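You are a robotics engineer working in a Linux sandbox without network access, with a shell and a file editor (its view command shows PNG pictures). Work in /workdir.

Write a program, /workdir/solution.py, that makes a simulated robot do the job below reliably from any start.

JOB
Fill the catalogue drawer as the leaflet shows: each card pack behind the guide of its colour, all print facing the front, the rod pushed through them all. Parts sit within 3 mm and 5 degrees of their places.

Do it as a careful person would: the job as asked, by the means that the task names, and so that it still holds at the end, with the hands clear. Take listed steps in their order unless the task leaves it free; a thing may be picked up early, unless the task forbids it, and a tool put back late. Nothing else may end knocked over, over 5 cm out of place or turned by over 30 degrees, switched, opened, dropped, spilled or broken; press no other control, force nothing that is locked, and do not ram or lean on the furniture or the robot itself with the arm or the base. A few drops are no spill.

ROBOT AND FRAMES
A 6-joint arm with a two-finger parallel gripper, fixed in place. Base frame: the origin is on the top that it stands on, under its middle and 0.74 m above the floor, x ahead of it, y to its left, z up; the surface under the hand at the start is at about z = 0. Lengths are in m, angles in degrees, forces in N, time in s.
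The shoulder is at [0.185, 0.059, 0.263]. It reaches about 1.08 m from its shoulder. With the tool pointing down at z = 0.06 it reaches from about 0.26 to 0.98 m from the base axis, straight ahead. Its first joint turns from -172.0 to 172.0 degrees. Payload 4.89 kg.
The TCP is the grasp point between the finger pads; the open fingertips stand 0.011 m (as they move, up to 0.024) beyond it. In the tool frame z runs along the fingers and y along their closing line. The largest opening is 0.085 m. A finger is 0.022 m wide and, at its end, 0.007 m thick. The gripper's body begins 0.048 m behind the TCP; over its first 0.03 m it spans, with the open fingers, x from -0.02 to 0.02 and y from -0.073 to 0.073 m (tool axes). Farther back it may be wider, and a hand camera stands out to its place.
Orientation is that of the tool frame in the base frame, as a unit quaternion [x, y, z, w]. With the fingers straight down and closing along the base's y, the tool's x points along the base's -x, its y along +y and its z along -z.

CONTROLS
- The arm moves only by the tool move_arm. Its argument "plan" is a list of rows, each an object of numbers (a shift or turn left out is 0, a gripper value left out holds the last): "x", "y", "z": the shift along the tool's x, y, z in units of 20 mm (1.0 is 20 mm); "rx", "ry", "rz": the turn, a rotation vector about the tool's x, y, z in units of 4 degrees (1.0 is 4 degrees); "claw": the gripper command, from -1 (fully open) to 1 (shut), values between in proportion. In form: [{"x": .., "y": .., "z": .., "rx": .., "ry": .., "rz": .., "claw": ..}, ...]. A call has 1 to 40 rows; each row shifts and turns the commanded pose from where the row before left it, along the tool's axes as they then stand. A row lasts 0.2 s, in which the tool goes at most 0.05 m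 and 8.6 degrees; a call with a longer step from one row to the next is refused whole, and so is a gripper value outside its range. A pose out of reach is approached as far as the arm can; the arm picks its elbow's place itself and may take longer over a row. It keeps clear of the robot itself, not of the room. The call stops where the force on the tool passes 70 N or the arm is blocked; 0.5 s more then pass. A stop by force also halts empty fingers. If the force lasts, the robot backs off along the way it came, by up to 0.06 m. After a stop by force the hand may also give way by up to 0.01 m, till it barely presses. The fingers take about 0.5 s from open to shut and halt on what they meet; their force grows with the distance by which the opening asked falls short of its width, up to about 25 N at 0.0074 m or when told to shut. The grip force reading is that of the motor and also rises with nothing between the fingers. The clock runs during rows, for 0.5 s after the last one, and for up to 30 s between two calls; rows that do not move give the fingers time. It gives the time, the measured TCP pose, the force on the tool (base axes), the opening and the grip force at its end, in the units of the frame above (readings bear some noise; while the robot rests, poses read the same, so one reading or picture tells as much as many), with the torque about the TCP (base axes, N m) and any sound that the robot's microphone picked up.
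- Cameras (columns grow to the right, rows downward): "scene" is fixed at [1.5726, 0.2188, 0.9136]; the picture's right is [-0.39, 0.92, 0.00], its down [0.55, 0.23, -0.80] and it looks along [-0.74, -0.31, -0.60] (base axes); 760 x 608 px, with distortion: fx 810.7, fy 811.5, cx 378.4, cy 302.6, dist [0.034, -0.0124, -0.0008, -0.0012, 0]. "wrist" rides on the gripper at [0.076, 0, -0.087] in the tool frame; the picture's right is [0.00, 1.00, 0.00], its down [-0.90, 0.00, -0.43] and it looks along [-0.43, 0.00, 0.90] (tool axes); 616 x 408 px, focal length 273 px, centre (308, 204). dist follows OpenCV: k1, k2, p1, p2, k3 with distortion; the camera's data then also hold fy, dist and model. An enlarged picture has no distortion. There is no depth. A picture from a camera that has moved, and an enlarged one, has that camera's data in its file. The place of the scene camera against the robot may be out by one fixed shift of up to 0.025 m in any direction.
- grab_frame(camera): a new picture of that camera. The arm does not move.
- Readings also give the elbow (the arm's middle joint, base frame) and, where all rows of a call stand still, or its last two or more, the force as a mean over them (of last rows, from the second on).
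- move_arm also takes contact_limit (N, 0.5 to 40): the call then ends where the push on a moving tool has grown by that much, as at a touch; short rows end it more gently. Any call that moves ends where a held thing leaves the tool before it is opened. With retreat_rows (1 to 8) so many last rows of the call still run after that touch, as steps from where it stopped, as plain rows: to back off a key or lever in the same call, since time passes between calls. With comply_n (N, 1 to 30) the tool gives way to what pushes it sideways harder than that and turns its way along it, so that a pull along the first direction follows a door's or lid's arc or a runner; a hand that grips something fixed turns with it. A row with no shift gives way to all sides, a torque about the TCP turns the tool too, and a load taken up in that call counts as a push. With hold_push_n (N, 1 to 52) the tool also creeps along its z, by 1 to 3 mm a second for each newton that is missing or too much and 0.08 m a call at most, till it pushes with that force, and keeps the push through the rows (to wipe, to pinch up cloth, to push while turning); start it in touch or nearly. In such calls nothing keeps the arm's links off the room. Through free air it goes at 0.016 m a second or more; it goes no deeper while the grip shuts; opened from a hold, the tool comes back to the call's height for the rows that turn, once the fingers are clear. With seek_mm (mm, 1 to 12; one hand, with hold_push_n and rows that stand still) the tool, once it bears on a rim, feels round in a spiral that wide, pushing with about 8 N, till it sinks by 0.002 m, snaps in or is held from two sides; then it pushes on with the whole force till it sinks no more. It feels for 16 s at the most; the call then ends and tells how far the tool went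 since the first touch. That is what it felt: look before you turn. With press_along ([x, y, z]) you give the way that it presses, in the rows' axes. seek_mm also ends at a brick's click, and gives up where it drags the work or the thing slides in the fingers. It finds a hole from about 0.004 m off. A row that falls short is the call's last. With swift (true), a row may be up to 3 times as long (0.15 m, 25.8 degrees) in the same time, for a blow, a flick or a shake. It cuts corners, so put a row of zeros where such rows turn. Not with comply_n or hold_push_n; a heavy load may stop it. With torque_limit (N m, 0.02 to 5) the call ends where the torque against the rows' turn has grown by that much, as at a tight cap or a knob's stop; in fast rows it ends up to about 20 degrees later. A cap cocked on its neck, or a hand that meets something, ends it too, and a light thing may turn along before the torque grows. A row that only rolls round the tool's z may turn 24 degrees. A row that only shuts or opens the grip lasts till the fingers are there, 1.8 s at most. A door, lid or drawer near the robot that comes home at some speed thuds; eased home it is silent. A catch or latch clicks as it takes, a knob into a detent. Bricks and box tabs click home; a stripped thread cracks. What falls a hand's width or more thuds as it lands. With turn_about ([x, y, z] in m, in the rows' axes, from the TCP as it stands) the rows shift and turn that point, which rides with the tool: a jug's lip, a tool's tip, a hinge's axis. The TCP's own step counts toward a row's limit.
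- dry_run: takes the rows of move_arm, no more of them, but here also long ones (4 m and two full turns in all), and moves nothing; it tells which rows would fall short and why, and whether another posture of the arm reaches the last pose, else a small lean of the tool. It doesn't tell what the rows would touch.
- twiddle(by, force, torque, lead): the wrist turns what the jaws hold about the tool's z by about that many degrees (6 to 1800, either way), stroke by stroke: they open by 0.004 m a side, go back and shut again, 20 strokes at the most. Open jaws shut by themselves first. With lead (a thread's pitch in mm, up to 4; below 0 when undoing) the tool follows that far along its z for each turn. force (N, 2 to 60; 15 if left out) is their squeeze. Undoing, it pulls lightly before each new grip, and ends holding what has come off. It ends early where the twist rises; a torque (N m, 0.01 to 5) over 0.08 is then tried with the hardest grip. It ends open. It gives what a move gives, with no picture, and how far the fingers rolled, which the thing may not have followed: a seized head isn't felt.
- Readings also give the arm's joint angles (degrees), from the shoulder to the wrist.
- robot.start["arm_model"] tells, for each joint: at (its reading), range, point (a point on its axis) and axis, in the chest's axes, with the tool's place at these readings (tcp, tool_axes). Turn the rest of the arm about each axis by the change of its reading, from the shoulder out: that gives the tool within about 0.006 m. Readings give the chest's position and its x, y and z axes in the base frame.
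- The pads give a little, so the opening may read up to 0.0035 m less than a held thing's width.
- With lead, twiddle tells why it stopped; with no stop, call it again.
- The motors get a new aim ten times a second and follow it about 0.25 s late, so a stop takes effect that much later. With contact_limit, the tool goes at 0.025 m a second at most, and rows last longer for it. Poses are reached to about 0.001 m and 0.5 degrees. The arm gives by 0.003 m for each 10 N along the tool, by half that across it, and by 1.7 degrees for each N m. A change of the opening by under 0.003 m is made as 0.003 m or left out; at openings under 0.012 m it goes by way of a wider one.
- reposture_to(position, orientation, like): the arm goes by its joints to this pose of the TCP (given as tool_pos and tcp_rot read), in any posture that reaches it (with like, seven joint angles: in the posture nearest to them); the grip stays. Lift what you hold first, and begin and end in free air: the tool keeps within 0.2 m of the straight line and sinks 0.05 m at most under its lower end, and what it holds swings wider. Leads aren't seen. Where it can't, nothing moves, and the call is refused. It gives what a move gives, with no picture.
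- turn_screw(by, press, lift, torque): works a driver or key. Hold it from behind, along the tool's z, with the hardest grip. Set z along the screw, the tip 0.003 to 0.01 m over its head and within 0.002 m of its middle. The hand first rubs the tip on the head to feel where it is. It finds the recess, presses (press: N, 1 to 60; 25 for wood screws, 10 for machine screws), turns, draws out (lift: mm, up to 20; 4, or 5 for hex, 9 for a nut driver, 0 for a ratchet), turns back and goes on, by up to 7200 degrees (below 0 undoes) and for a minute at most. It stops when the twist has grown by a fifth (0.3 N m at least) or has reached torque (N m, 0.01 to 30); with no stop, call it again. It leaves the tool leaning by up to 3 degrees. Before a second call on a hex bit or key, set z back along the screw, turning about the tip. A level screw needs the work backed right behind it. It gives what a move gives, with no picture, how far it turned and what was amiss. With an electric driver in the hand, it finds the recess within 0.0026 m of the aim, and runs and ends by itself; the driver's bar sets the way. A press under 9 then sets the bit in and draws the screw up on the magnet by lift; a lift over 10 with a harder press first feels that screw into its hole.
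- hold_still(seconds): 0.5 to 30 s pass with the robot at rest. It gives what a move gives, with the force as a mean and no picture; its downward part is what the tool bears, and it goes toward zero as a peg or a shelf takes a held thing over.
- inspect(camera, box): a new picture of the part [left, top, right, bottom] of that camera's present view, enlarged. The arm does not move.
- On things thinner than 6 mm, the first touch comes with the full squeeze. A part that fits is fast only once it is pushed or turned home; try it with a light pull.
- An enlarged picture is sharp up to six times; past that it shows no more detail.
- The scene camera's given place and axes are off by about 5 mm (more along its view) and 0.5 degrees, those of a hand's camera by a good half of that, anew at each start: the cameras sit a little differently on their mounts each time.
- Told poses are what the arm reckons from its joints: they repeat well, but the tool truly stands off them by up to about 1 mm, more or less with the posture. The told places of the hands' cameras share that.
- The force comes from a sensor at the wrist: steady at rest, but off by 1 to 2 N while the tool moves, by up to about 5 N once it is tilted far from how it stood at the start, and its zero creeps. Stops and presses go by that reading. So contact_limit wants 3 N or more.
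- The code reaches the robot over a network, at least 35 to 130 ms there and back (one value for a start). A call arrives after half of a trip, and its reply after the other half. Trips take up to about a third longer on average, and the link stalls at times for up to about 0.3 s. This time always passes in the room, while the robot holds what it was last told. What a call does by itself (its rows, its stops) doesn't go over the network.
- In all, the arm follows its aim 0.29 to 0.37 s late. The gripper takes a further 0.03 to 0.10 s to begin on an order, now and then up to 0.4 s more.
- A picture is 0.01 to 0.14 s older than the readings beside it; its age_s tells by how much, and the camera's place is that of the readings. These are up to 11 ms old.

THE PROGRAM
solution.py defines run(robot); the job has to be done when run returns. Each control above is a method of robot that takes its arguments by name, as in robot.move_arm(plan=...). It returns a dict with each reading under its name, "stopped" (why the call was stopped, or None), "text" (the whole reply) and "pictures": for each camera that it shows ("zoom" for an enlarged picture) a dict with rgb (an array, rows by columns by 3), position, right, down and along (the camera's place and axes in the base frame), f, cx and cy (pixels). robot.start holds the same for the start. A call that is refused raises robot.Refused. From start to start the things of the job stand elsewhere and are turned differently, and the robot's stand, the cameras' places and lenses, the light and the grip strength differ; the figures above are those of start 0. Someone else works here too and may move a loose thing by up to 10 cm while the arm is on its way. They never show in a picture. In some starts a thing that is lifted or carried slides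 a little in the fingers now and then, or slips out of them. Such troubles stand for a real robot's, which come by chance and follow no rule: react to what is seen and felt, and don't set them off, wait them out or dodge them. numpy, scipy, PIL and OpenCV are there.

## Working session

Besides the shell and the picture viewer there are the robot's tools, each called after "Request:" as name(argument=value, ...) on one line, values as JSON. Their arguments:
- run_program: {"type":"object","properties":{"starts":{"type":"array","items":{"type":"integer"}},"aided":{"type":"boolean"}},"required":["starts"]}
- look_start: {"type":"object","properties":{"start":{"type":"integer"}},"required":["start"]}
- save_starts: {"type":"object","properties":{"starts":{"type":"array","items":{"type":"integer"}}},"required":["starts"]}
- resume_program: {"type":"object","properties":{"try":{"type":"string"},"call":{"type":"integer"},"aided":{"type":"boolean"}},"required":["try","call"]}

Start 0 reads:
clock: 0.0
tool_pos: [0.4022, -0.4089, 0.3265]
tcp_rot: [-0.001, 1.0, -0.001, 0.0]
wrist_force: [0.0, 0.0, 0.0]
moment: [0.0, 0.0, 0.0]
gripper_width: 0.0853
grip_force: 0.0
joint angles: [-64.6, 5.7, 0.0, 101.8, 107.5, 90.0, -64.7]
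elbow: [0.0839, -0.0348, 0.6859]
chest position: [-0.0001, 0.0, 0.2631]
chest axes: [[1.0, 0.0, 0.0], [0.0, 1.0, 0.0], [0.0, 0.0, 1.0]]
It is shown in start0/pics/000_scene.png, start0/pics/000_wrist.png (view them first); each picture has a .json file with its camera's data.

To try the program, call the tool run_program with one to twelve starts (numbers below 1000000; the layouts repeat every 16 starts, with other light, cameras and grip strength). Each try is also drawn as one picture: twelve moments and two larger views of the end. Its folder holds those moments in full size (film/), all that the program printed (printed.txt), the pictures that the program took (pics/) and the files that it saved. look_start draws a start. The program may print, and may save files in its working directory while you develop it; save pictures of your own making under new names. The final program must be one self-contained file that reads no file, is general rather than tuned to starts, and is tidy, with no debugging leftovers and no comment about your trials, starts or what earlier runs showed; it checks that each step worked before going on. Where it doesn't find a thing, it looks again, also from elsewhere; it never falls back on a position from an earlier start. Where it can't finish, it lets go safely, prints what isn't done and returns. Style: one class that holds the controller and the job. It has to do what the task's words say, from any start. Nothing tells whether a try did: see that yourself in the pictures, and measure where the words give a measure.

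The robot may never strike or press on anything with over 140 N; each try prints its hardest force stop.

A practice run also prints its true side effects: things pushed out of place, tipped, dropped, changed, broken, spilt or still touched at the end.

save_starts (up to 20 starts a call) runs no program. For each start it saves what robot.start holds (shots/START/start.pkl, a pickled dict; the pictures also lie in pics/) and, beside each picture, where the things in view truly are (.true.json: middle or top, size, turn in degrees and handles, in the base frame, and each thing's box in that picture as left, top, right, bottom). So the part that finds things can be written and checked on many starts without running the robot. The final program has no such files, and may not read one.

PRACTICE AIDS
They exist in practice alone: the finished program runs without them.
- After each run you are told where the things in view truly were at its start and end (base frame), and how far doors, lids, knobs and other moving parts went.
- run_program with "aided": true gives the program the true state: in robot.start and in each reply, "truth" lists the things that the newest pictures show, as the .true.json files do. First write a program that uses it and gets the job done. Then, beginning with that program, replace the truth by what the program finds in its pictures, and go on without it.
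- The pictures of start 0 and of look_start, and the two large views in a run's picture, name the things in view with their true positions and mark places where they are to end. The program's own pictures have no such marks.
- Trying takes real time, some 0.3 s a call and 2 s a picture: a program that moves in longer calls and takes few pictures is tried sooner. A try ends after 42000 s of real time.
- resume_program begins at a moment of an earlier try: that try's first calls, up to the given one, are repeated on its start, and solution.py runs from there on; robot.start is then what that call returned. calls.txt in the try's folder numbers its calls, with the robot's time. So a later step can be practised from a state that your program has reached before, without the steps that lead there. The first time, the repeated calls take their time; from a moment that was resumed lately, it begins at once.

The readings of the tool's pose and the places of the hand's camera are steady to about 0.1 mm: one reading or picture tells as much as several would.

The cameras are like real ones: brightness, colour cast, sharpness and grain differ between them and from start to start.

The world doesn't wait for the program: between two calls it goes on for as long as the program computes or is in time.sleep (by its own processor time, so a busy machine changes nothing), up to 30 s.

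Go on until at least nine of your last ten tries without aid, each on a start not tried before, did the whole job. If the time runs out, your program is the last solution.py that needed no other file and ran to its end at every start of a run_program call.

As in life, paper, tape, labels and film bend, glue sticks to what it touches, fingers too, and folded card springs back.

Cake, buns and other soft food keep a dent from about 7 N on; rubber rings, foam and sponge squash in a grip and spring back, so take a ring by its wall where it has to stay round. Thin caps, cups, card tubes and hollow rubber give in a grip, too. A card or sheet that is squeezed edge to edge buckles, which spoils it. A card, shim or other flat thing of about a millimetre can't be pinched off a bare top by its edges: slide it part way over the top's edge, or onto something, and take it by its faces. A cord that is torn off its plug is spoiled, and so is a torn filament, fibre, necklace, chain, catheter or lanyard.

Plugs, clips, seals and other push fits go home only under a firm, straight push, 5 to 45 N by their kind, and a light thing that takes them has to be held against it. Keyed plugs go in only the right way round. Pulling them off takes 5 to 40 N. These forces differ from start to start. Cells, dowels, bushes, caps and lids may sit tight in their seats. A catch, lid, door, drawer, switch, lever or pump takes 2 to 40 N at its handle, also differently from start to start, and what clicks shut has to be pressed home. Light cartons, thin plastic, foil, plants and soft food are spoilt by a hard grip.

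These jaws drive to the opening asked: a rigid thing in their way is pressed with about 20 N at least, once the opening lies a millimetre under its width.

```bash
cd /workdir && ls -laR . | head -50 && cat start0/pics/*.json
```

```text
.:
total 16
drwxr-xr-x  4 agent agent 4096 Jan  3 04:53 .
drwxr-xr-x 22 root  root  4096 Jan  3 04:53 ..
drwxr-xr-x  2 agent agent 4096 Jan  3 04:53 pics
drwxr-xr-x  3 agent agent 4096 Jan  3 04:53 start0

./pics:
total 8
drwxr-xr-x 2 agent agent 4096 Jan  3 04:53 .
drwxr-xr-x 4 agent agent 4096 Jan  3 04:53 ..

./start0:
total 12
drwxr-xr-x 3 agent agent 4096 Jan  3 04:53 .
drwxr-xr-x 4 agent agent 4096 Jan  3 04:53 ..
drwxr-xr-x 2 agent agent 4096 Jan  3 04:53 pics

./start0/pics:
total 1056
drwxr-xr-x 2 agent agent   4096 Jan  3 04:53 .
drwxr-xr-x 3 agent agent   4096 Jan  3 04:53 ..
-rw-r--r-- 1 agent agent    277 Jan  1  1970 000_scene.json
-rw-r--r-- 1 agent agent 676017 Jan  1  1970 000_scene.png
-rw-r--r-- 1 agent agent    196 Jan  1  1970 000_wrist.json
-rw-r--r-- 1 agent agent 380945 Jan  1  1970 000_wrist.png
{"position": [1.5726, 0.2188, 0.9136], "right": [-0.3858, 0.9226, 0.0], "down": [0.5502, 0.2301, -0.8028], "along": [-0.7406, -0.3097, -0.5963], "f": 810.7, "cx": 378.4, "cy": 302.6, "fy": 811.5, "dist": [0.034, -0.0124, -0.0008, -0.0012, 0], "model": "radial", "age_s": 0.112}{"position": [0.3246, -0.4092, 0.4128], "right": [-0.0038, 1.0, 0.0002], "down": [0.9032, 0.0034, 0.4293], "along": [0.4292, 0.0019, -0.9032], "f": 272.9, "cx": 308.0, "cy": 204.0, "age_s": 0.131}
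```

View /workdir/start0/pics/000_scene.png

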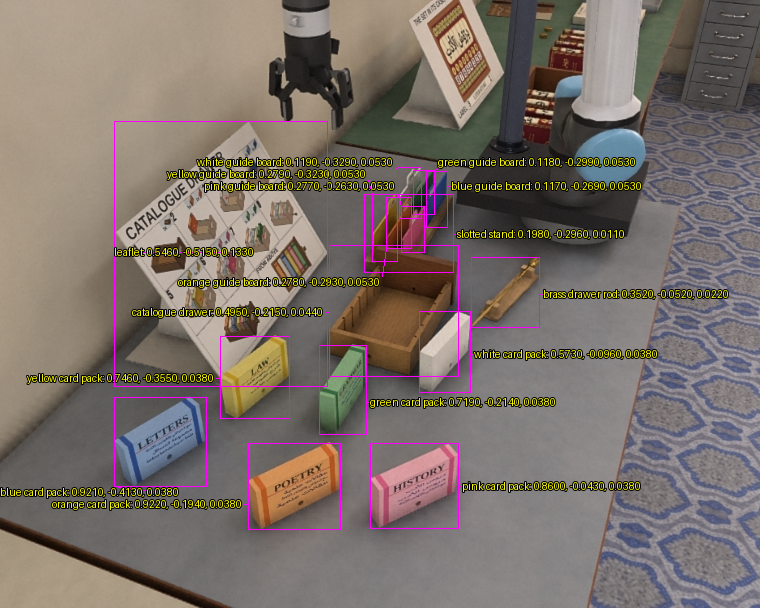

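View /workdir/start0/pics/000_wrist.png

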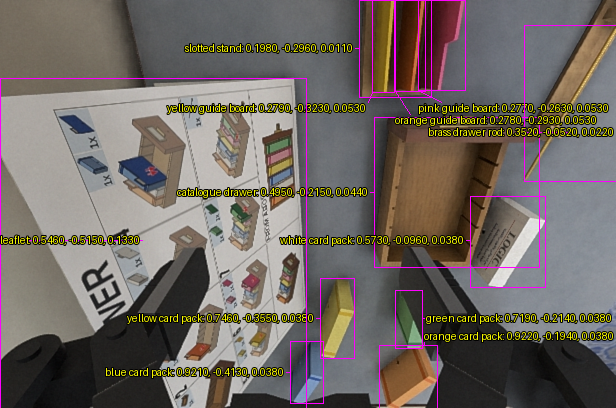

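Request:
save_starts(starts=[0,1,2,3,4,5,6,7,8,9,10,11,12,13,14,15])

```text
shots/0: start.pkl, pics/000_scene.true.json, pics/000_wrist.true.json
shots/1: start.pkl, pics/000_scene.true.json, pics/000_wrist.true.json
shots/2: start.pkl, pics/000_scene.true.json, pics/000_wrist.true.json
shots/3: start.pkl, pics/000_scene.true.json, pics/000_wrist.true.json
shots/4: start.pkl, pics/000_scene.true.json, pics/000_wrist.true.json
shots/5: start.pkl, pics/000_scene.true.json, pics/000_wrist.true.json
shots/6: start.pkl, pics/000_scene.true.json, pics/000_wrist.true.json
shots/7: start.pkl, pics/000_scene.true.json, pics/000_wrist.true.json
shots/8: start.pkl, pics/000_scene.true.json, pics/000_wrist.true.json
shots/9: start.pkl, pics/000_scene.true.json, pics/000_wrist.true.json
shots/10: start.pkl, pics/000_scene.true.json, pics/000_wrist.true.json
shots/11: start.pkl, pics/000_scene.true.json, pics/000_wrist.true.json
shots/12: start.pkl, pics/000_scene.true.json, pics/000_wrist.true.json
shots/13: start.pkl, pics/000_scene.true.json, pics/000_wrist.true.json
shots/14: start.pkl, pics/000_scene.true.json, pics/000_wrist.true.json
shots/15: start.pkl, pics/000_scene.true.json, pics/000_wrist.true.json
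```

```bash
cd /workdir && ls -R shots/0; cat shots/0/pics/000_scene.true.json; echo; python3 -c "
import pickle
d=pickle.load(open('shots/0/start.pkl','rb'))
for k,v in d.items():
    if k=='pictures':
        for c,p in v.items(): print(c,{a:(b if a!='rgb' else b.shape) for a,b in p.items()})
    else: print(k,v)
"; nproc; free -g; python3 -c "import cv2,scipy,numpy;print(cv2.__version__,scipy.__version__,numpy.__version__)"; pip list 2>/dev/null
```

```text
shots/0:
pics
start.pkl

shots/0/pics:
000_scene.json
000_scene.png
000_scene.true.json
000_wrist.json
000_wrist.png
000_wrist.true.json
{"time_s": 0.0, "things": [{"name": "catalogue drawer", "centre": [0.495, -0.215, 0.044], "size": [0.236, 0.154, 0.088], "yaw": 180.0, "tilt": 0, "foot_top_z": [0.0, 0.088], "box": [329, 245, 458, 376]}, {"name": "green card pack", "centre": [0.719, -0.214, 0.038], "size": [0.125, 0.024, 0.075], "yaw": -180.0, "tilt": 0, "foot_top_z": [0.0, 0.075], "box": [319, 345, 366, 434]}, {"name": "green guide board", "centre": [0.118, -0.299, 0.053], "size": [0.134, 0.003, 0.096], "yaw": -178.0, "tilt": 0, "foot_top_z": [0.005, 0.101], "box": [413, 170, 434, 214]}, {"name": "pink card pack", "centre": [0.86, -0.043, 0.038], "size": [0.125, 0.024, 0.075], "yaw": 143.0, "tilt": 0, "foot_top_z": [0.0, 0.075], "box": [370, 443, 458, 528]}, {"name": "pink guide board", "centre": [0.277, -0.263, 0.053], "size": [0.134, 0.003, 0.096], "yaw": -178.0, "tilt": 0, "foot_top_z": [0.005, 0.101], "box": [401, 206, 424, 252]}, {"name": "yellow card pack", "centre": [0.746, -0.355, 0.038], "size": [0.125, 0.024, 0.075], "yaw": 166.0, "tilt": 0, "foot_top_z": [0.0, 0.075], "box": [220, 336, 289, 418]}, {"name": "yellow guide board", "centre": [0.279, -0.323, 0.053], "size": [0.134, 0.003, 0.096], "yaw": -178.0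, "tilt": 0, "foot_top_z": [0.005, 0.101], "box": [372, 194, 397, 261]}, {"name": "blue card pack", "centre": [0.921, -0.413, 0.038], "size": [0.125, 0.024, 0.075], "yaw": 158.0, "tilt": 0, "foot_top_z": [0.0, 0.075], "box": [114, 397, 206, 486]}, {"name": "blue guide board", "centre": [0.117, -0.269, 0.053], "size": [0.134, 0.003, 0.096], "yaw": -178.0, "tilt": 0, "foot_top_z": [0.005, 0.101], "box": [426, 171, 447, 227]}, {"name": "white card pack", "centre": [0.573, -0.096, 0.038], "size": [0.125, 0.024, 0.075], "yaw": -11.0, "tilt": 0, "foot_top_z": [0.0, 0.075], "box": [419, 311, 470, 392]}, {"name": "white guide board", "centre": [0.119, -0.329, 0.053], "size": [0.134, 0.003, 0.096], "yaw": -178.0, "tilt": 0, "foot_top_z": [0.005, 0.101], "box": [399, 167, 421, 218]}, {"name": "orange card pack", "centre": [0.922, -0.194, 0.038], "size": [0.125, 0.024, 0.075], "yaw": 146.0, "tilt": 0, "foot_top_z": [0.0, 0.075], "box": [248, 443, 340, 529]}, {"name": "orange guide board", "centre": [0.278, -0.293, 0.053], "size": [0.134, 0.003, 0.096], "yaw": -178.0, "tilt": 0, "foot_top_z": [0.005, 0.101], "box": [386, 197, 411, 248]}, {"name": "brass drawer rod", "centre": [0.352, -0.052, 0.022], "size": [0.252, 0.016, 0.016], "yaw": 167.0, "tilt": 15, "foot_top_z": [0.013, 0.032], "box": [471, 257, 539, 327]}, {"name": "leaflet", "centre": [0.546, -0.515, 0.133], "size": [0.42, 0.193, 0.265], "yaw": -178.0, "tilt": 0, "foot_top_z": [0.0, 0.265], "box": [114, 121, 327, 386]}, {"name": "slotted stand", "centre": [0.198, -0.296, 0.011], "size": [0.312, 0.09, 0.022], "yaw": -178.0, "tilt": 0, "foot_top_z": [0.0, 0.022], "box": [364, 194, 453, 272]}]}
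stopped None
text clock: 0.0
tool_pos: [0.4022, -0.4089, 0.3265]
tcp_rot: [-0.001, 1.0, -0.001, 0.0]
wrist_force: [0.0, 0.0, 0.0]
moment: [0.0, 0.0, 0.0]
gripper_width: 0.0853
grip_force: 0.0
joint angles: [-64.6, 5.7, 0.0, 101.8, 107.5, 90.0, -64.7]
elbow: [0.0839, -0.0348, 0.6859]
chest position: [-0.0001, 0.0, 0.2631]
chest axes: [[1.0, 0.0, 0.0], [0.0, 1.0, 0.0], [0.0, 0.0, 1.0]]
clock 0.0
tool_pos [0.4022, -0.4089, 0.3265]
tcp_rot [-0.001, 1.0, -0.001, 0.0]
wrist_force [0.0, 0.0, 0.0]
moment [0.0, 0.0, 0.0]
gripper_width 0.0853
grip_force 0.0
joint angles [-64.6, 5.7, 0.0, 101.8, 107.5, 90.0, -64.7]
elbow [0.0839, -0.0348, 0.6859]
chest position [-0.0001, 0.0, 0.2631]
chest axes [[1.0, 0.0, 0.0], [0.0, 1.0, 0.0], [0.0, 0.0, 1.0]]
scene {'position': array([1.5726, 0.2188, 0.9136]), 'right': array([-0.3858,  0.9226,  0.    ]), 'down': array([ 0.5502,  0.2301, -0.8028]), 'along': array([-0.7406, -0.3097, -0.5963]), 'f': 810.7, 'cx': 378.4, 'cy': 302.6, 'fy': 811.5, 'dist': array([ 0.034 , -0.0124, -0.0008, -0.0012,  0.    ]), 'model': 'radial', 'age_s': 0.112, 'rgb': (608, 760, 3)}
wrist {'position': array([ 0.3246, -0.4092,  0.4128]), 'right': array([-3.8e-03,  1.0e+00,  2.0e-04]), 'down': array([0.9032, 0.0034, 0.4293]), 'along': array([ 0.4292,  0.0019, -0.9032]), 'f': 272.9, 'cx': 308.0, 'cy': 204.0, 'age_s': 0.131, 'rgb': (408, 616, 3)}
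arm_model {'at': [-64.61, 5.66, 0.0, 101.82, 107.55, 90.03, -64.71], 'range': [[-170.0, 170.0], [-95.0, 112.0], [0.0, 0.0], [2.0, 164.0], [-66.0, 273.0], [-170.0, 170.0], [-175.0, 175.0]], 'point': [[0.06, 0.0, 0.0], [0.1847, 0.0592, 0.0], [0.1847, 0.0592, 0.0], [0.0843, -0.0349, 0.423], [0.2446, -0.3727, 0.3052], [0.3594, -0.3182, 0.3052], [0.4023, -0.4087, 0.2053]], 'axis': [[0.0, 0.0, 1.0], [0.9034, 0.4288, 0.0], [0.0, 0.0, 0.0], [0.9034, 0.4288, 0.0], [-0.9034, -0.4288, 0.0], [-0.4288, 0.9034, -0.0012], [0.0, -0.0013, -1.0]], 'slides': [False, False, False, False, False, False, False], 'tcp': [0.4023, -0.4089, 0.0633], 'tool_axes': [[-1.0, -0.0017, 0.0], [-0.0017, 1.0, -0.0013], [0.0, -0.0013, -1.0]]}
2
               total        used        free      shared  buff/cache   available
Mem:               3           0           3           0           0           3
Swap:              0           0           0
4.12.0 1.16.1 2.3.5
```

```bash
cd /workdir && python3 -c "
from PIL import Image
for g in range(4):
    W=Image.new('RGB',(1520,1216))
    for i in range(4):
        W.paste(Image.open(f'shots/{g*4+i}/pics/000_scene.png'),((i%2)*760,(i//2)*608))
    W.save(f'pics/m{g}.png')
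"
```

```text
(no output)
```

View /workdir/pics/m0.png

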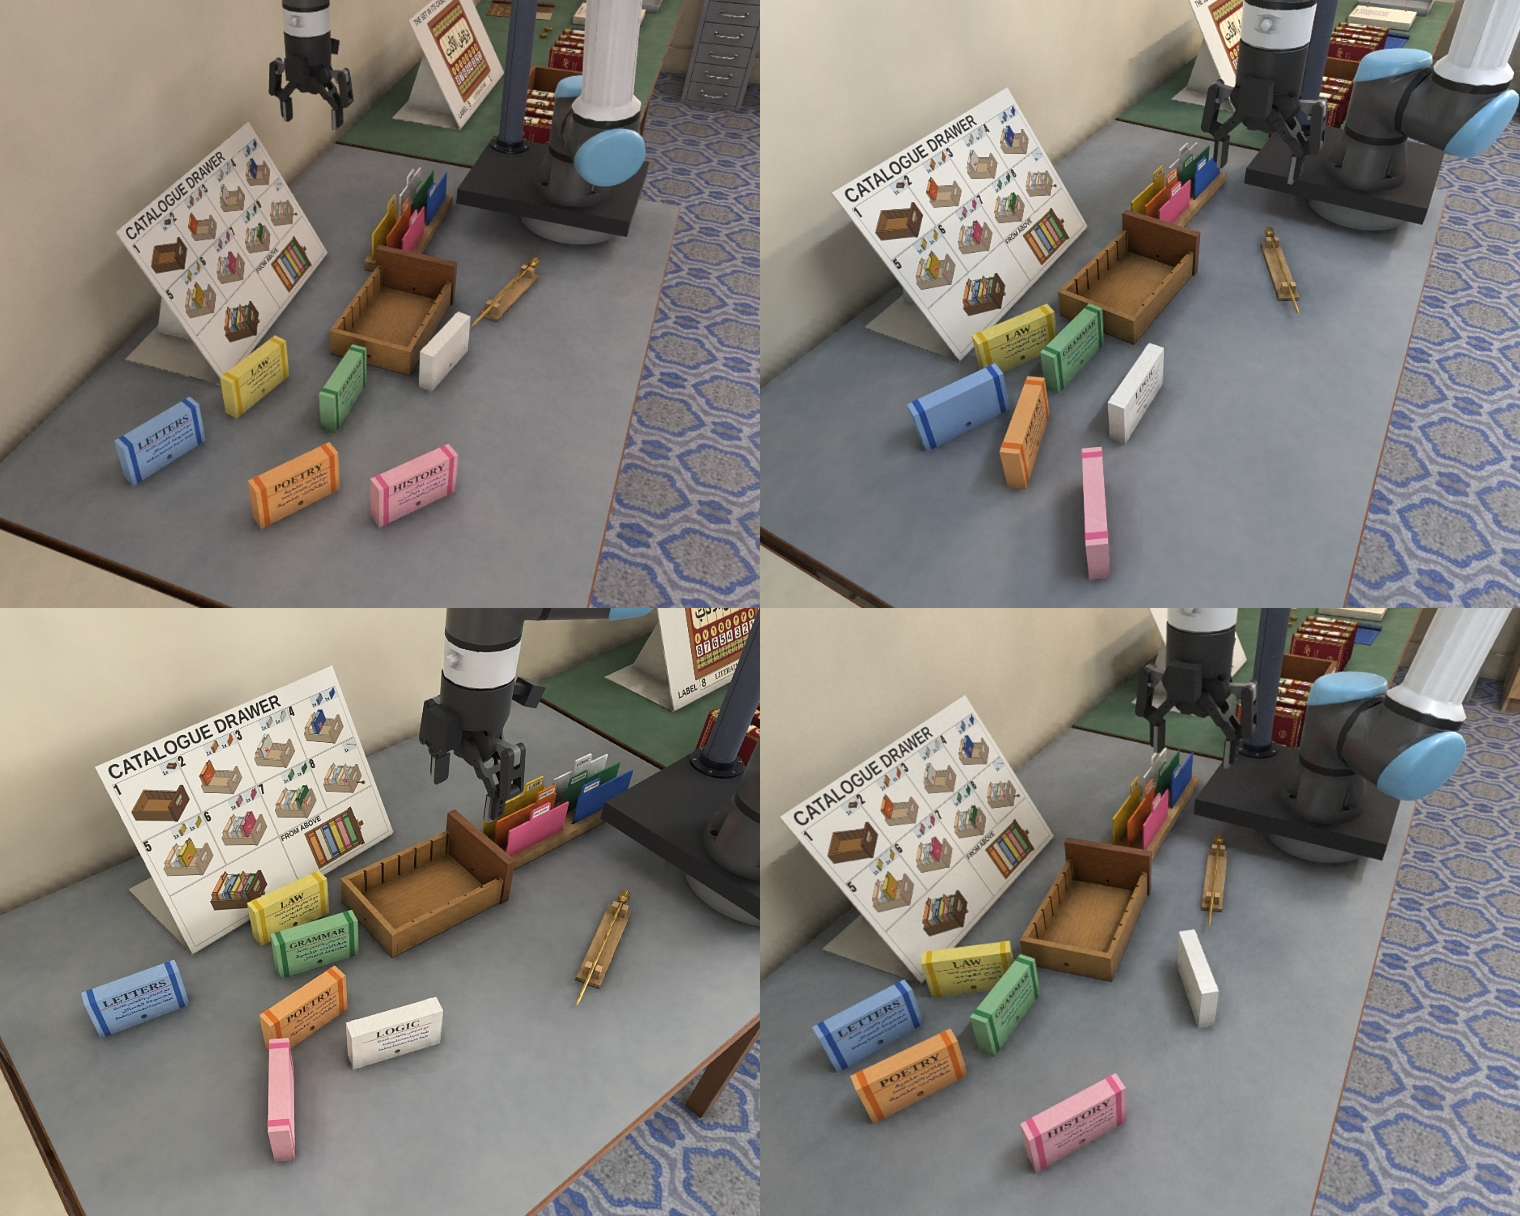

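View /workdir/pics/m1.png

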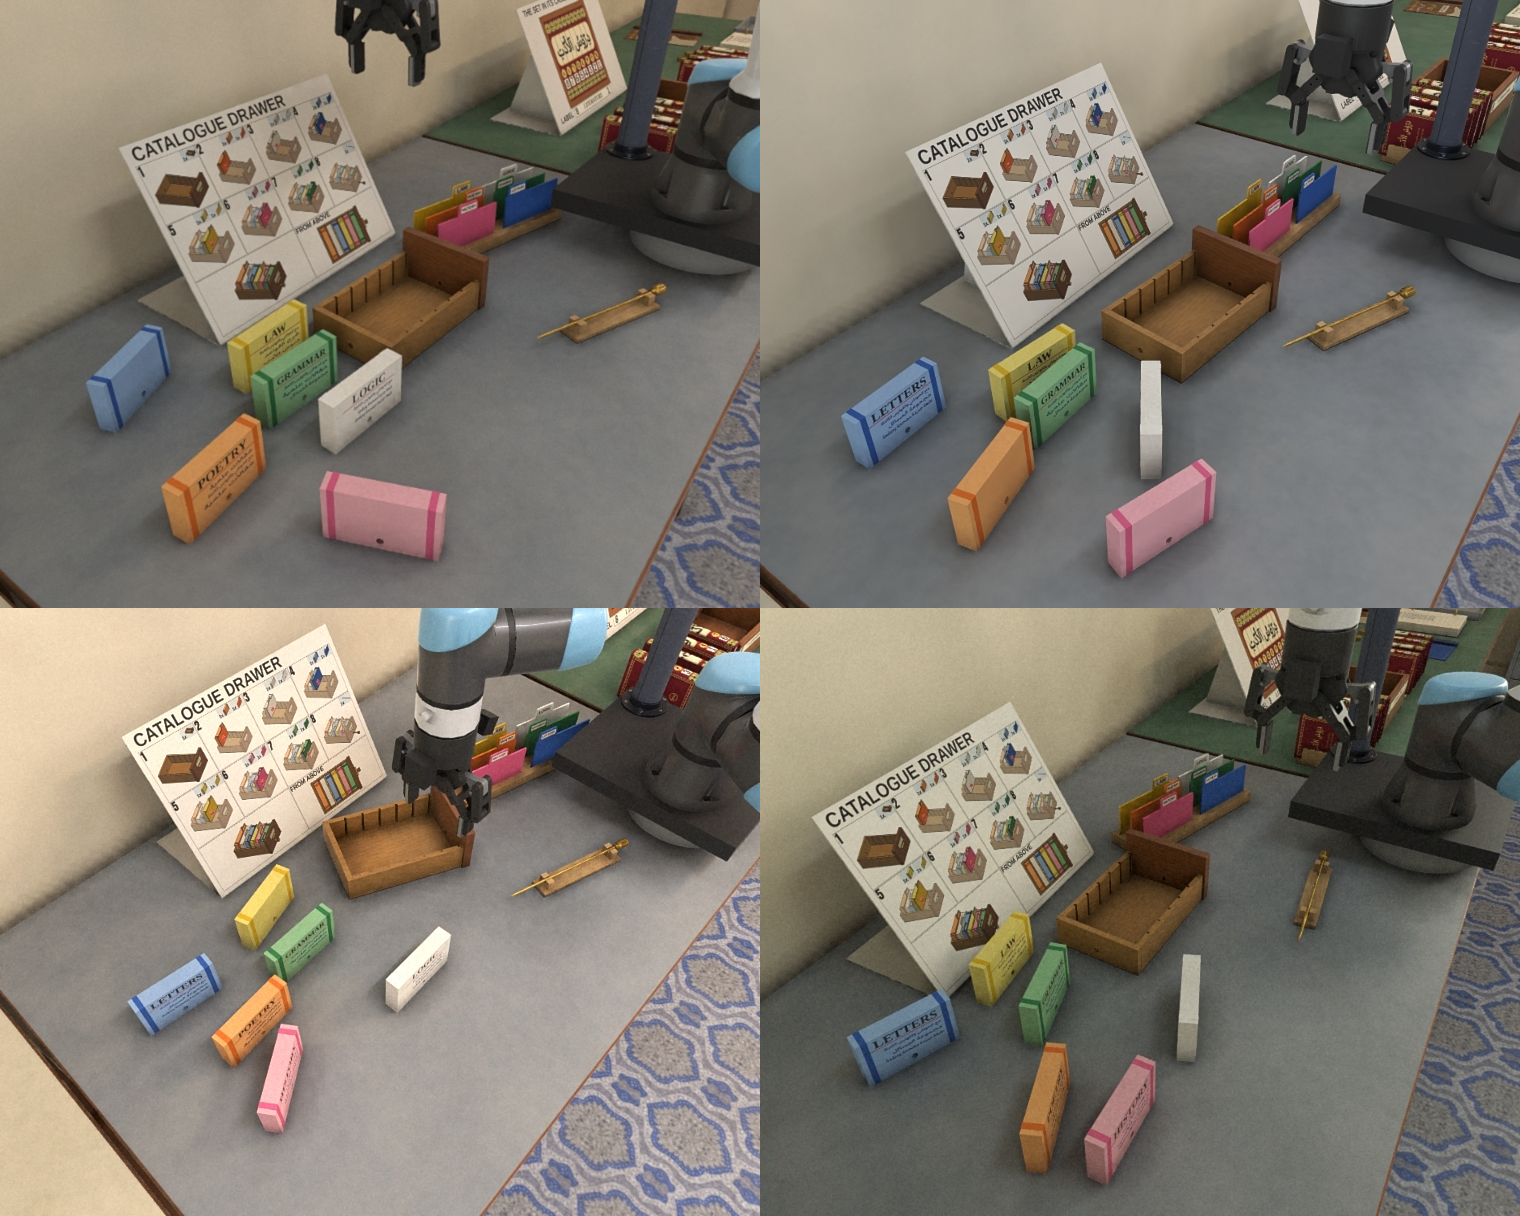

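View /workdir/pics/m2.png

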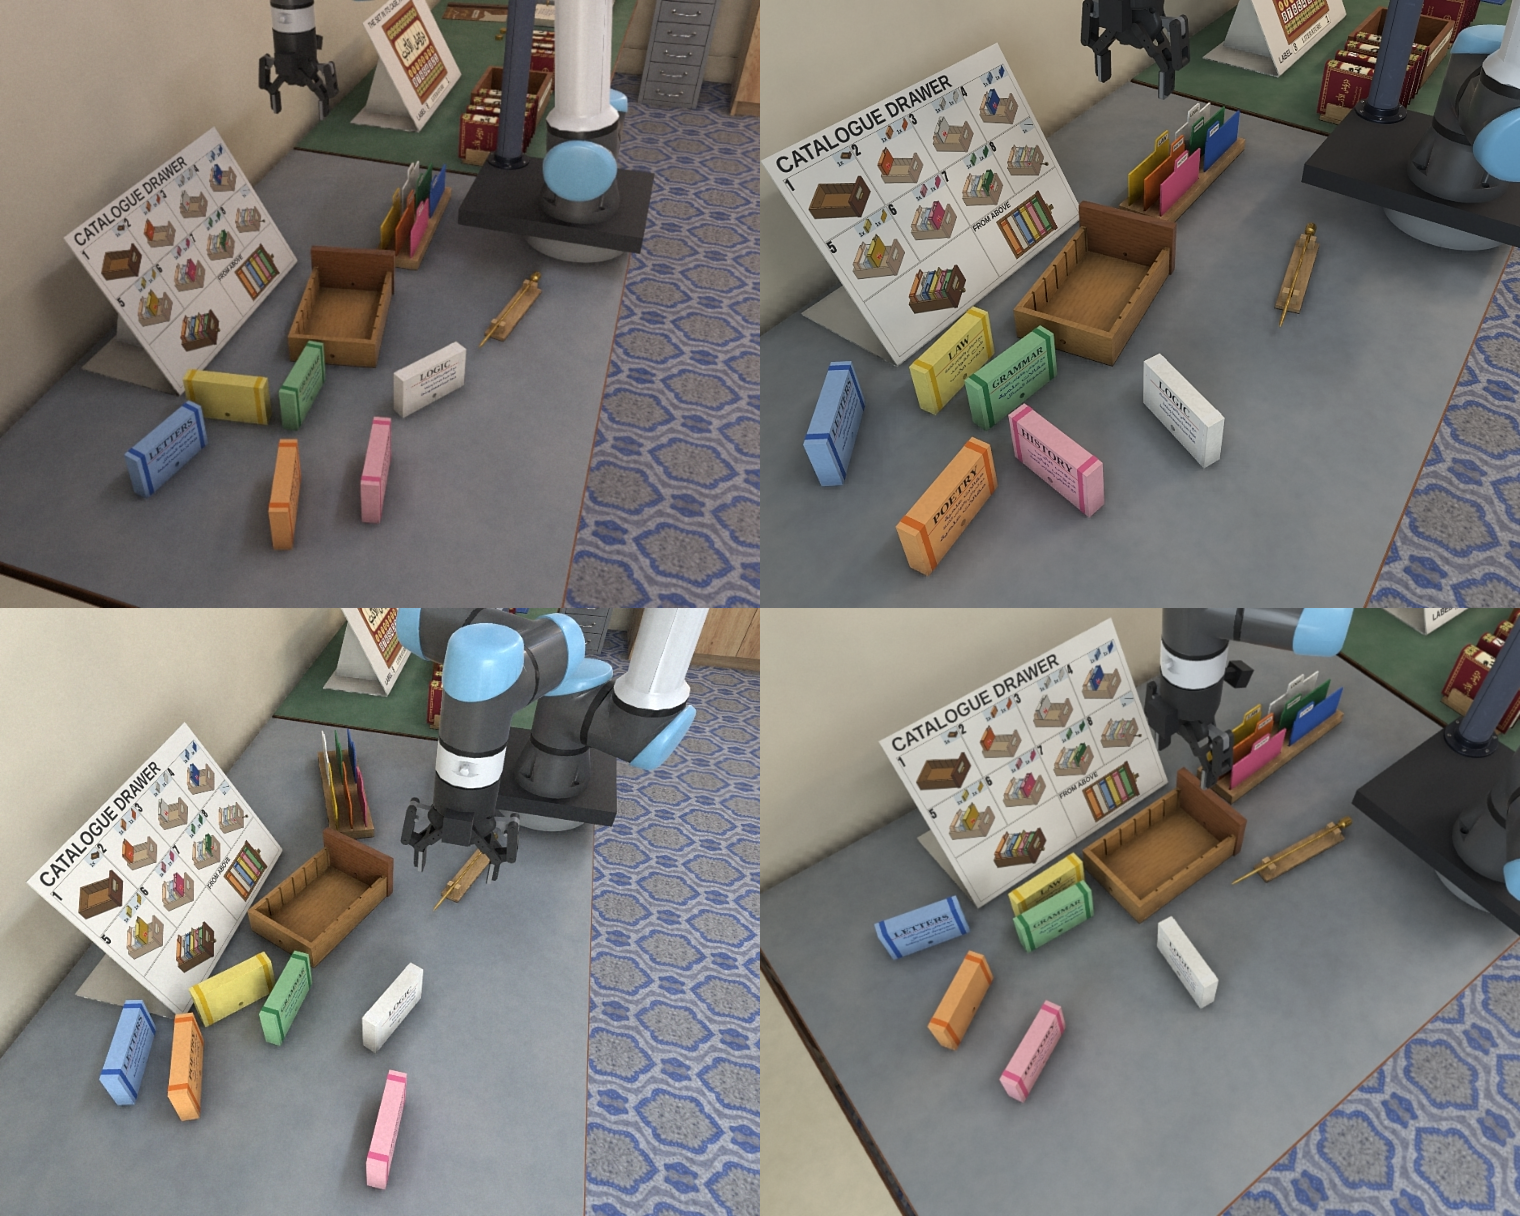

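View /workdir/pics/m3.png

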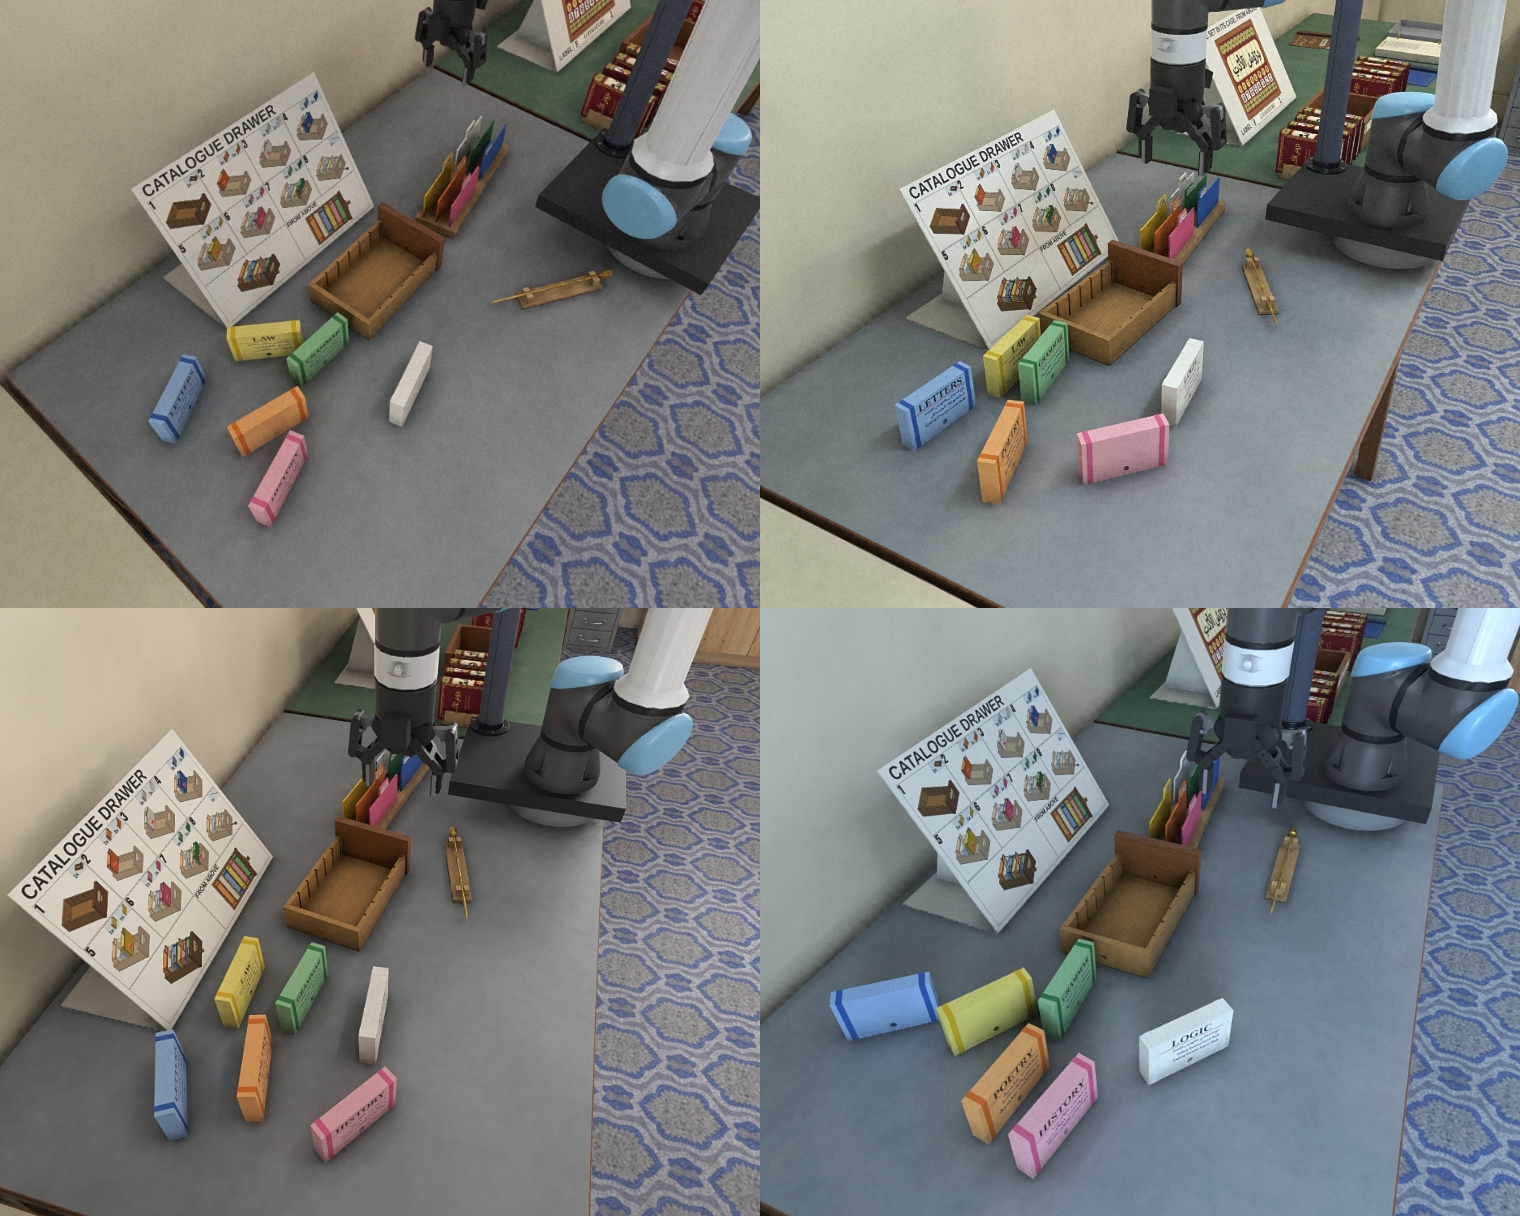

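```bash
cd /workdir && python3 -c "
import json,pickle
T={}
for s in range(16):
    d=json.load(open(f'shots/{s}/pics/000_scene.true.json'))
    for t in d['things']: T.setdefault(t['name'],[]).append((s,t))
for n,l in T.items():
    print(n, set(tuple(t['size']) for s,t in l), set(tuple(t['foot_top_z']) for s,t in l), set(t['tilt'] for s,t in l))
    if 'guide' in n and 'blue' not in n: 
        print('   yaw',[int(t['yaw']) for s,t in l]); continue
    print('   ',' '.join('%d:(%.3f,%.3f,%d)'%(s,*t['centre'][:2],t['yaw']) for s,t in l))
for s in range(16):
    d=pickle.load(open(f'shots/{s}/start.pkl','rb'))
    print(s,d['tool_pos'],d['tcp_rot'],d['joint angles'],d['chest position'],d['pictures']['scene']['position'],d['pictures']['scene']['f'],d['pictures']['wrist']['f'])
"
```

```text
catalogue drawer {(0.236, 0.154, 0.088)} {(0.0, 0.088)} {0}
    0:(0.495,-0.215,180) 1:(0.492,-0.298,177) 2:(0.462,-0.297,176) 3:(0.436,-0.288,-171) 4:(0.500,-0.284,177) 5:(0.486,-0.330,175) 6:(0.462,-0.324,153) 7:(0.461,-0.358,179) 8:(0.434,-0.346,-168) 9:(0.504,-0.377,-171) 10:(0.447,-0.366,159) 11:(0.436,-0.365,-179) 12:(0.464,-0.369,-178) 13:(0.517,-0.359,175) 14:(0.426,-0.344,172) 15:(0.511,-0.285,-180)
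green card pack {(0.125, 0.024, 0.075)} {(0.0, 0.075)} {0}
    0:(0.719,-0.214,-180) 1:(0.694,-0.292,177) 2:(0.677,-0.296,165) 3:(0.669,-0.295,-179) 4:(0.731,-0.289,176) 5:(0.752,-0.359,-179) 6:(0.733,-0.283,-178) 7:(0.704,-0.363,-164) 8:(0.650,-0.328,-177) 9:(0.721,-0.361,172) 10:(0.674,-0.348,177) 11:(0.661,-0.366,175) 12:(0.669,-0.331,179) 13:(0.721,-0.367,-172) 14:(0.676,-0.341,175) 15:(0.720,-0.295,-178)
green guide board {(0.134, 0.003, 0.096)} {(0.005, 0.101)} {0}
   yaw [-178, 178, 178, -176, 165, 178, 165, 164, -177, -179, -156, -177, -168, -175, 171, -175]
pink card pack {(0.125, 0.024, 0.075)} {(0.0, 0.075)} {0}
    0:(0.860,-0.043,143) 1:(0.916,-0.124,-147) 2:(0.850,-0.113,58) 3:(0.787,-0.119,147) 4:(0.840,-0.071,-68) 5:(0.828,-0.147,-17) 6:(0.900,-0.142,-146) 7:(0.823,-0.171,-177) 8:(0.776,-0.162,-168) 9:(0.795,-0.240,80) 10:(0.834,-0.147,-178) 11:(0.811,-0.204,-154) 12:(0.873,-0.219,-163) 13:(0.834,-0.161,-43) 14:(0.849,-0.200,146) 15:(0.898,-0.218,170)
pink guide board {(0.134, 0.003, 0.096)} {(0.005, 0.101)} {0}
   yaw [-178, 178, 178, -176, 165, 178, 165, 164, -177, -179, -156, -177, -168, -175, 171, -175]
yellow card pack {(0.125, 0.024, 0.075)} {(0.0, 0.075)} {0}
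    0:(0.746,-0.355,166) 1:(0.722,-0.377,152) 2:(0.667,-0.383,178) 3:(0.636,-0.382,125) 4:(0.700,-0.364,179) 5:(0.736,-0.412,174) 6:(0.724,-0.380,17) 7:(0.676,-0.459,-172) 8:(0.712,-0.427,-81) 9:(0.736,-0.444,-176) 10:(0.681,-0.433,-40) 11:(0.641,-0.413,-180) 12:(0.715,-0.415,137) 13:(0.731,-0.420,-177) 14:(0.691,-0.440,-176) 15:(0.797,-0.376,-33)
yellow guide board {(0.134, 0.003, 0.096)} {(0.005, 0.101)} {0}
   yaw [-178, 178, 178, -176, 165, 178, 165, 164, -177, -179, -156, -177, -168, -175, 171, -175]
blue card pack {(0.125, 0.024, 0.075)} {(0.0, 0.075)} {0}
    0:(0.921,-0.413,158) 1:(0.863,-0.368,-27) 2:(0.927,-0.363,170) 3:(0.777,-0.443,156) 4:(0.853,-0.461,18) 5:(0.888,-0.500,-178) 6:(0.920,-0.353,173) 7:(0.855,-0.474,159) 8:(0.835,-0.456,167) 9:(0.886,-0.491,-145) 10:(0.820,-0.531,-164) 11:(0.831,-0.478,165) 12:(0.886,-0.443,-154) 13:(0.884,-0.448,173) 14:(0.877,-0.459,-150) 15:(0.842,-0.508,-50)
blue guide board {(0.134, 0.003, 0.096)} {(0.005, 0.101)} {0}
    0:(0.117,-0.269,-178) 1:(0.117,-0.308,178) 2:(0.082,-0.265,178) 3:(0.016,-0.294,-176) 4:(0.124,-0.264,165) 5:(0.103,-0.318,178) 6:(0.065,-0.250,165) 7:(0.083,-0.373,164) 8:(0.000,-0.300,-177) 9:(0.071,-0.400,-179) 10:(0.012,-0.443,-156) 11:(0.030,-0.408,-177) 12:(0.048,-0.385,-168) 13:(0.101,-0.363,-175) 14:(0.036,-0.318,171) 15:(0.119,-0.281,-175)
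white card pack {(0.125, 0.024, 0.075)} {(0.0, 0.075)} {0}
    0:(0.573,-0.096,-11) 1:(0.730,-0.165,-179) 2:(0.681,-0.103,162) 3:(0.510,-0.072,-144) 4:(0.713,-0.196,176) 5:(0.717,-0.241,36) 6:(0.642,-0.118,-178) 7:(0.631,-0.180,-156) 8:(0.574,-0.146,146) 9:(0.656,-0.156,66) 10:(0.649,-0.185,159) 11:(0.553,-0.175,82) 12:(0.617,-0.167,16) 13:(0.661,-0.153,-173) 14:(0.693,-0.220,-173) 15:(0.742,-0.113,142)
white guide board {(0.134, 0.003, 0.096)} {(0.005, 0.101)} {0}
   yaw [-178, 178, 178, -176, 165, 178, 165, 164, -177, -179, -156, -177, -168, -175, 171, -175]
orange card pack {(0.125, 0.024, 0.075)} {(0.0, 0.075)} {0}
    0:(0.922,-0.194,146) 1:(0.857,-0.264,-160) 2:(0.755,-0.204,-176) 3:(0.817,-0.340,149) 4:(0.904,-0.247,-175) 5:(0.897,-0.324,13) 6:(0.870,-0.235,-175) 7:(0.851,-0.256,-158) 8:(0.856,-0.263,-161) 9:(0.902,-0.301,-175) 10:(0.819,-0.442,-156) 11:(0.849,-0.335,32) 12:(0.819,-0.299,-16) 13:(0.915,-0.304,-162) 14:(0.822,-0.357,-163) 15:(0.882,-0.293,174)
orange guide board {(0.134, 0.003, 0.096)} {(0.005, 0.101)} {0}
   yaw [-178, 178, 178, -176, 165, 178, 165, 164, -177, -179, -156, -177, -168, -175, 171, -175]
brass drawer rod {(0.252, 0.016, 0.016)} {(0.013, 0.032)} {15}
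    0:(0.352,-0.052,167) 1:(0.335,-0.072,-151) 2:(0.329,-0.045,-156) 3:(0.260,-0.132,-164) 4:(0.334,-0.037,157) 5:(0.369,-0.134,158) 6:(0.298,-0.065,162) 7:(0.288,-0.117,-172) 8:(0.332,-0.070,168) 9:(0.318,-0.146,-168) 10:(0.300,-0.128,162) 11:(0.269,-0.227,173) 12:(0.272,-0.094,147) 13:(0.317,-0.155,-147) 14:(0.325,-0.155,-163) 15:(0.314,-0.083,-176)
leaflet {(0.42, 0.193, 0.265)} {(0.0, 0.265)} {0}
    0:(0.546,-0.515,-178) 2:(0.621,-0.535,-175) 4:(0.500,-0.547,179) 6:(0.540,-0.569,180) 8:(0.489,-0.610,178) 9:(0.550,-0.618,179) 11:(0.535,-0.580,-178) 12:(0.523,-0.603,-180) 13:(0.490,-0.580,178)
slotted stand {(0.312, 0.09, 0.022)} {(0.0, 0.022)} {0}
    0:(0.198,-0.296,-178) 4:(0.194,-0.314,165) 8:(0.082,-0.325,-177) 12:(0.132,-0.398,-168) 15:(0.201,-0.305,-175)
rod cradle {(0.17, 0.036, 0.026)} {(0.0, 0.026)} {0}
    1:(0.317,-0.082,-151) 2:(0.310,-0.053,-156) 3:(0.241,-0.136,-164) 5:(0.350,-0.126,158) 6:(0.279,-0.058,162) 7:(0.268,-0.119,-172) 9:(0.299,-0.150,-168) 10:(0.281,-0.121,162) 11:(0.249,-0.224,173) 13:(0.300,-0.166,-147) 14:(0.305,-0.161,-163) 15:(0.294,-0.084,-176)
0 [0.4022, -0.4089, 0.3265] [-0.001, 1.0, -0.001, 0.0] [-64.6, 5.7, 0.0, 101.8, 107.5, 90.0, -64.7] [-0.0001, 0.0, 0.2631] [1.5726 0.2188 0.9136] 810.7 272.9
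1 [0.5541, -0.0858, 0.3259] [0.0, 1.0, 0.0, 0.0] [-25.3, 1.4, 0.0, 106.4, 107.8, 90.0, -25.3] [-0.0001, 0.0002, 0.263] [1.2499 0.1145 0.7015] 611.1 272.9
2 [0.5313, -0.1655, 0.3258] [0.0, 1.0, 0.0, 0.0] [-34.9, 1.1, 0.0, 106.8, 107.8, 90.0, -34.9] [0.0, -0.0001, 0.2632] [1.0195 0.3304 0.849 ] 720.2 272.9
3 [0.4336, -0.1257, 0.3554] [0.0, 1.0, 0.0, 0.0] [-38.5, -15.6, 0.0, 116.6, 101.0, 90.0, -38.5] [-0.0, -0.0002, 0.263] [1.129  0.1205 0.7382] 633.2 272.9
4 [0.4729, -0.3357, 0.3599] [0.0, 1.0, -0.001, 0.0] [-53.7, 4.3, 0.0, 98.2, 102.6, 90.0, -53.7] [0.0001, 0.0002, 0.2629] [1.2325 0.2261 0.6379] 712.7 272.9
5 [0.4499, -0.168, 0.3261] [-0.001, 1.0, -0.001, -0.001] [-41.6, -9.8, 0.0, 116.6, 106.9, 90.1, -41.7] [0.0002, -0.0001, 0.2628] [1.2529 0.1483 0.6922] 752.4 272.9
6 [0.5423, -0.1832, 0.2618] [0.0, 1.0, 0.0, 0.0] [-35.8, 6.8, 0.0, 110.7, 117.5, 90.0, -35.8] [-0.0002, -0.0, 0.2628] [1.0493 0.1936 0.8895] 633.5 272.9
7 [0.446, -0.1332, 0.3415] [0.0, 1.0, 0.0, 0.0] [-38.2, -12.9, 0.0, 116.7, 103.8, 90.0, -38.2] [0.0, -0.0002, 0.2632] [1.1934 0.0786 0.721 ] 670.3 272.9
8 [0.2119, -0.5093, 0.2912] [0.0, 1.0, 0.0, 0.0] [-88.0, 7.2, 0.0, 105.6, 112.7, 90.0, -88.0] [-0.0, 0.0, 0.2631] [1.4994 0.1042 0.8833] 810.7 272.9
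9 [0.406, -0.3791, 0.3027] [0.0, 1.0, 0.0, 0.0] [-62.7, 4.0, 0.0, 107.2, 111.3, 90.0, -62.8] [0.0002, -0.0001, 0.263] [1.2032 0.1044 0.7587] 761.7 272.9
10 [0.5623, -0.1254, 0.2635] [0.0, 1.0, 0.0, 0.0] [-29.0, 7.0, 0.0, 110.3, 117.3, 90.0, -29.0] [-0.0, 0.0, 0.2631] [ 1.1662 -0.0678  0.804 ] 586.1 272.9
11 [0.445, -0.3227, 0.2782] [0.0, 1.0, 0.0, 0.0] [-55.5, 3.9, 0.0, 111.2, 115.2, 90.0, -55.5] [0.0, 0.0001, 0.2629] [0.909  0.1437 0.9617] 675.0 272.9
12 [0.1359, -0.4701, 0.2627] [-0.002, 1.0, 0.001, -0.001] [-97.1, 1.4, 0.0, 116.4, 117.8, 90.2, -97.3] [0.0, -0.0001, 0.2628] [1.0192 0.0909 0.9273] 591.3 272.9
13 [0.5601, -0.2255, 0.3476] [-0.001, 1.0, -0.001, 0.0] [-38.4, 7.0, 0.0, 97.1, 104.1, 90.1, -38.5] [-0.0001, -0.0, 0.2629] [1.5521 0.2466 0.8413] 810.7 272.9
14 [0.4928, -0.2362, 0.3215] [0.0, 1.0, 0.0, 0.0] [-44.4, 0.4, 0.0, 108.1, 108.5, 90.0, -44.4] [-0.0001, 0.0, 0.2629] [ 1.1768 -0.0828  0.8019] 588.1 272.9
15 [0.5129, -0.1289, 0.2783] [0.0, 1.0, 0.0, 0.0] [-32.4, -0.4, 0.0, 115.7, 115.3, 90.0, -32.4] [-0.0001, -0.0001, 0.2632] [1.2082 0.0441 0.7046] 623.8 272.9
```

```bash
cd /workdir && mkdir -p dev && cat > solution.py <<'EOF'
def run(robot):
    robot.inspect(camera="scene", box=[0,30,340,370])
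    for b in ([30,120,190,250],[150,60,290,190],[70,190,210,320],[170,130,320,270],[240,190,430,370],[350,90,500,230],[480,210,600,335]):
        robot.inspect(camera="scene", box=b)
EOF
```

```text
(no output)
```

Request:
run_program(starts=[9], aided=true)

```text
start 9: the program ran to its end; ended at 0 s after 8 calls; force stops 0; side effects: none; picture: runs/002_start9/film.png
truly, at the start (base frame, m): catalogue drawer middle [0.504, -0.377, 0.044], turned -171.0 degrees; green card pack middle [0.721, -0.361, 0.038], turned 172.0 degrees; green guide board middle [0.071, -0.43, 0.053], turned -179.0 degrees; pink card pack middle [0.795, -0.24, 0.038], turned 80.0 degrees; pink guide board middle [0.23, -0.397, 0.053], turned -179.0 degrees; yellow card pack middle [0.736, -0.444, 0.038], turned -176.0 degrees; yellow guide board middle [0.232, -0.457, 0.053], turned -179.0 degrees; blue card pack middle [0.886, -0.491, 0.038], turned -145.0 degrees; blue guide board middle [0.071, -0.4, 0.053], turned -179.0 degrees; white card pack middle [0.656, -0.156, 0.038], turned 66.0 degrees; white guide board middle [0.072, -0.46, 0.053], turned -179.0 degrees; orange card pack middle [0.902, -0.301, 0.038], turned -175.0 degrees; orange guide board middle [0.231, -0.427, 0.053], turned -179.0 degrees; brass drawer rod middle [0.318, -0.146, 0.022], turned -168.0 degrees; leaflet middle [0.55, -0.618, 0.133], turned 179.0 degrees; rod cradle middle [0.299, -0.15, 0.013], turned -168.0 degrees
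truly, at the end (base frame, m): catalogue drawer middle [0.504, -0.377, 0.044], turned -171.0 degrees; green card pack middle [0.721, -0.361, 0.038], turned 172.0 degrees; green guide board middle [0.071, -0.43, 0.053], turned -179.0 degrees; pink card pack middle [0.795, -0.24, 0.038], turned 80.0 degrees; pink guide board middle [0.23, -0.397, 0.053], turned -179.0 degrees; yellow card pack middle [0.736, -0.444, 0.038], turned -176.0 degrees; yellow guide board middle [0.232, -0.457, 0.053], turned -179.0 degrees; blue card pack middle [0.886, -0.491, 0.038], turned -145.0 degrees; blue guide board middle [0.071, -0.4, 0.053], turned -179.0 degrees; white card pack middle [0.656, -0.156, 0.038], turned 66.0 degrees; white guide board middle [0.072, -0.46, 0.053], turned -179.0 degrees; orange card pack middle [0.902, -0.301, 0.038], turned -175.0 degrees; orange guide board middle [0.231, -0.427, 0.053], turned -179.0 degrees; brass drawer rod middle [0.318, -0.146, 0.022], turned -168.0 degrees; leaflet middle [0.55, -0.618, 0.133], turned 179.0 degrees; rod cradle middle [0.299, -0.15, 0.013], turned -168.0 degrees
```

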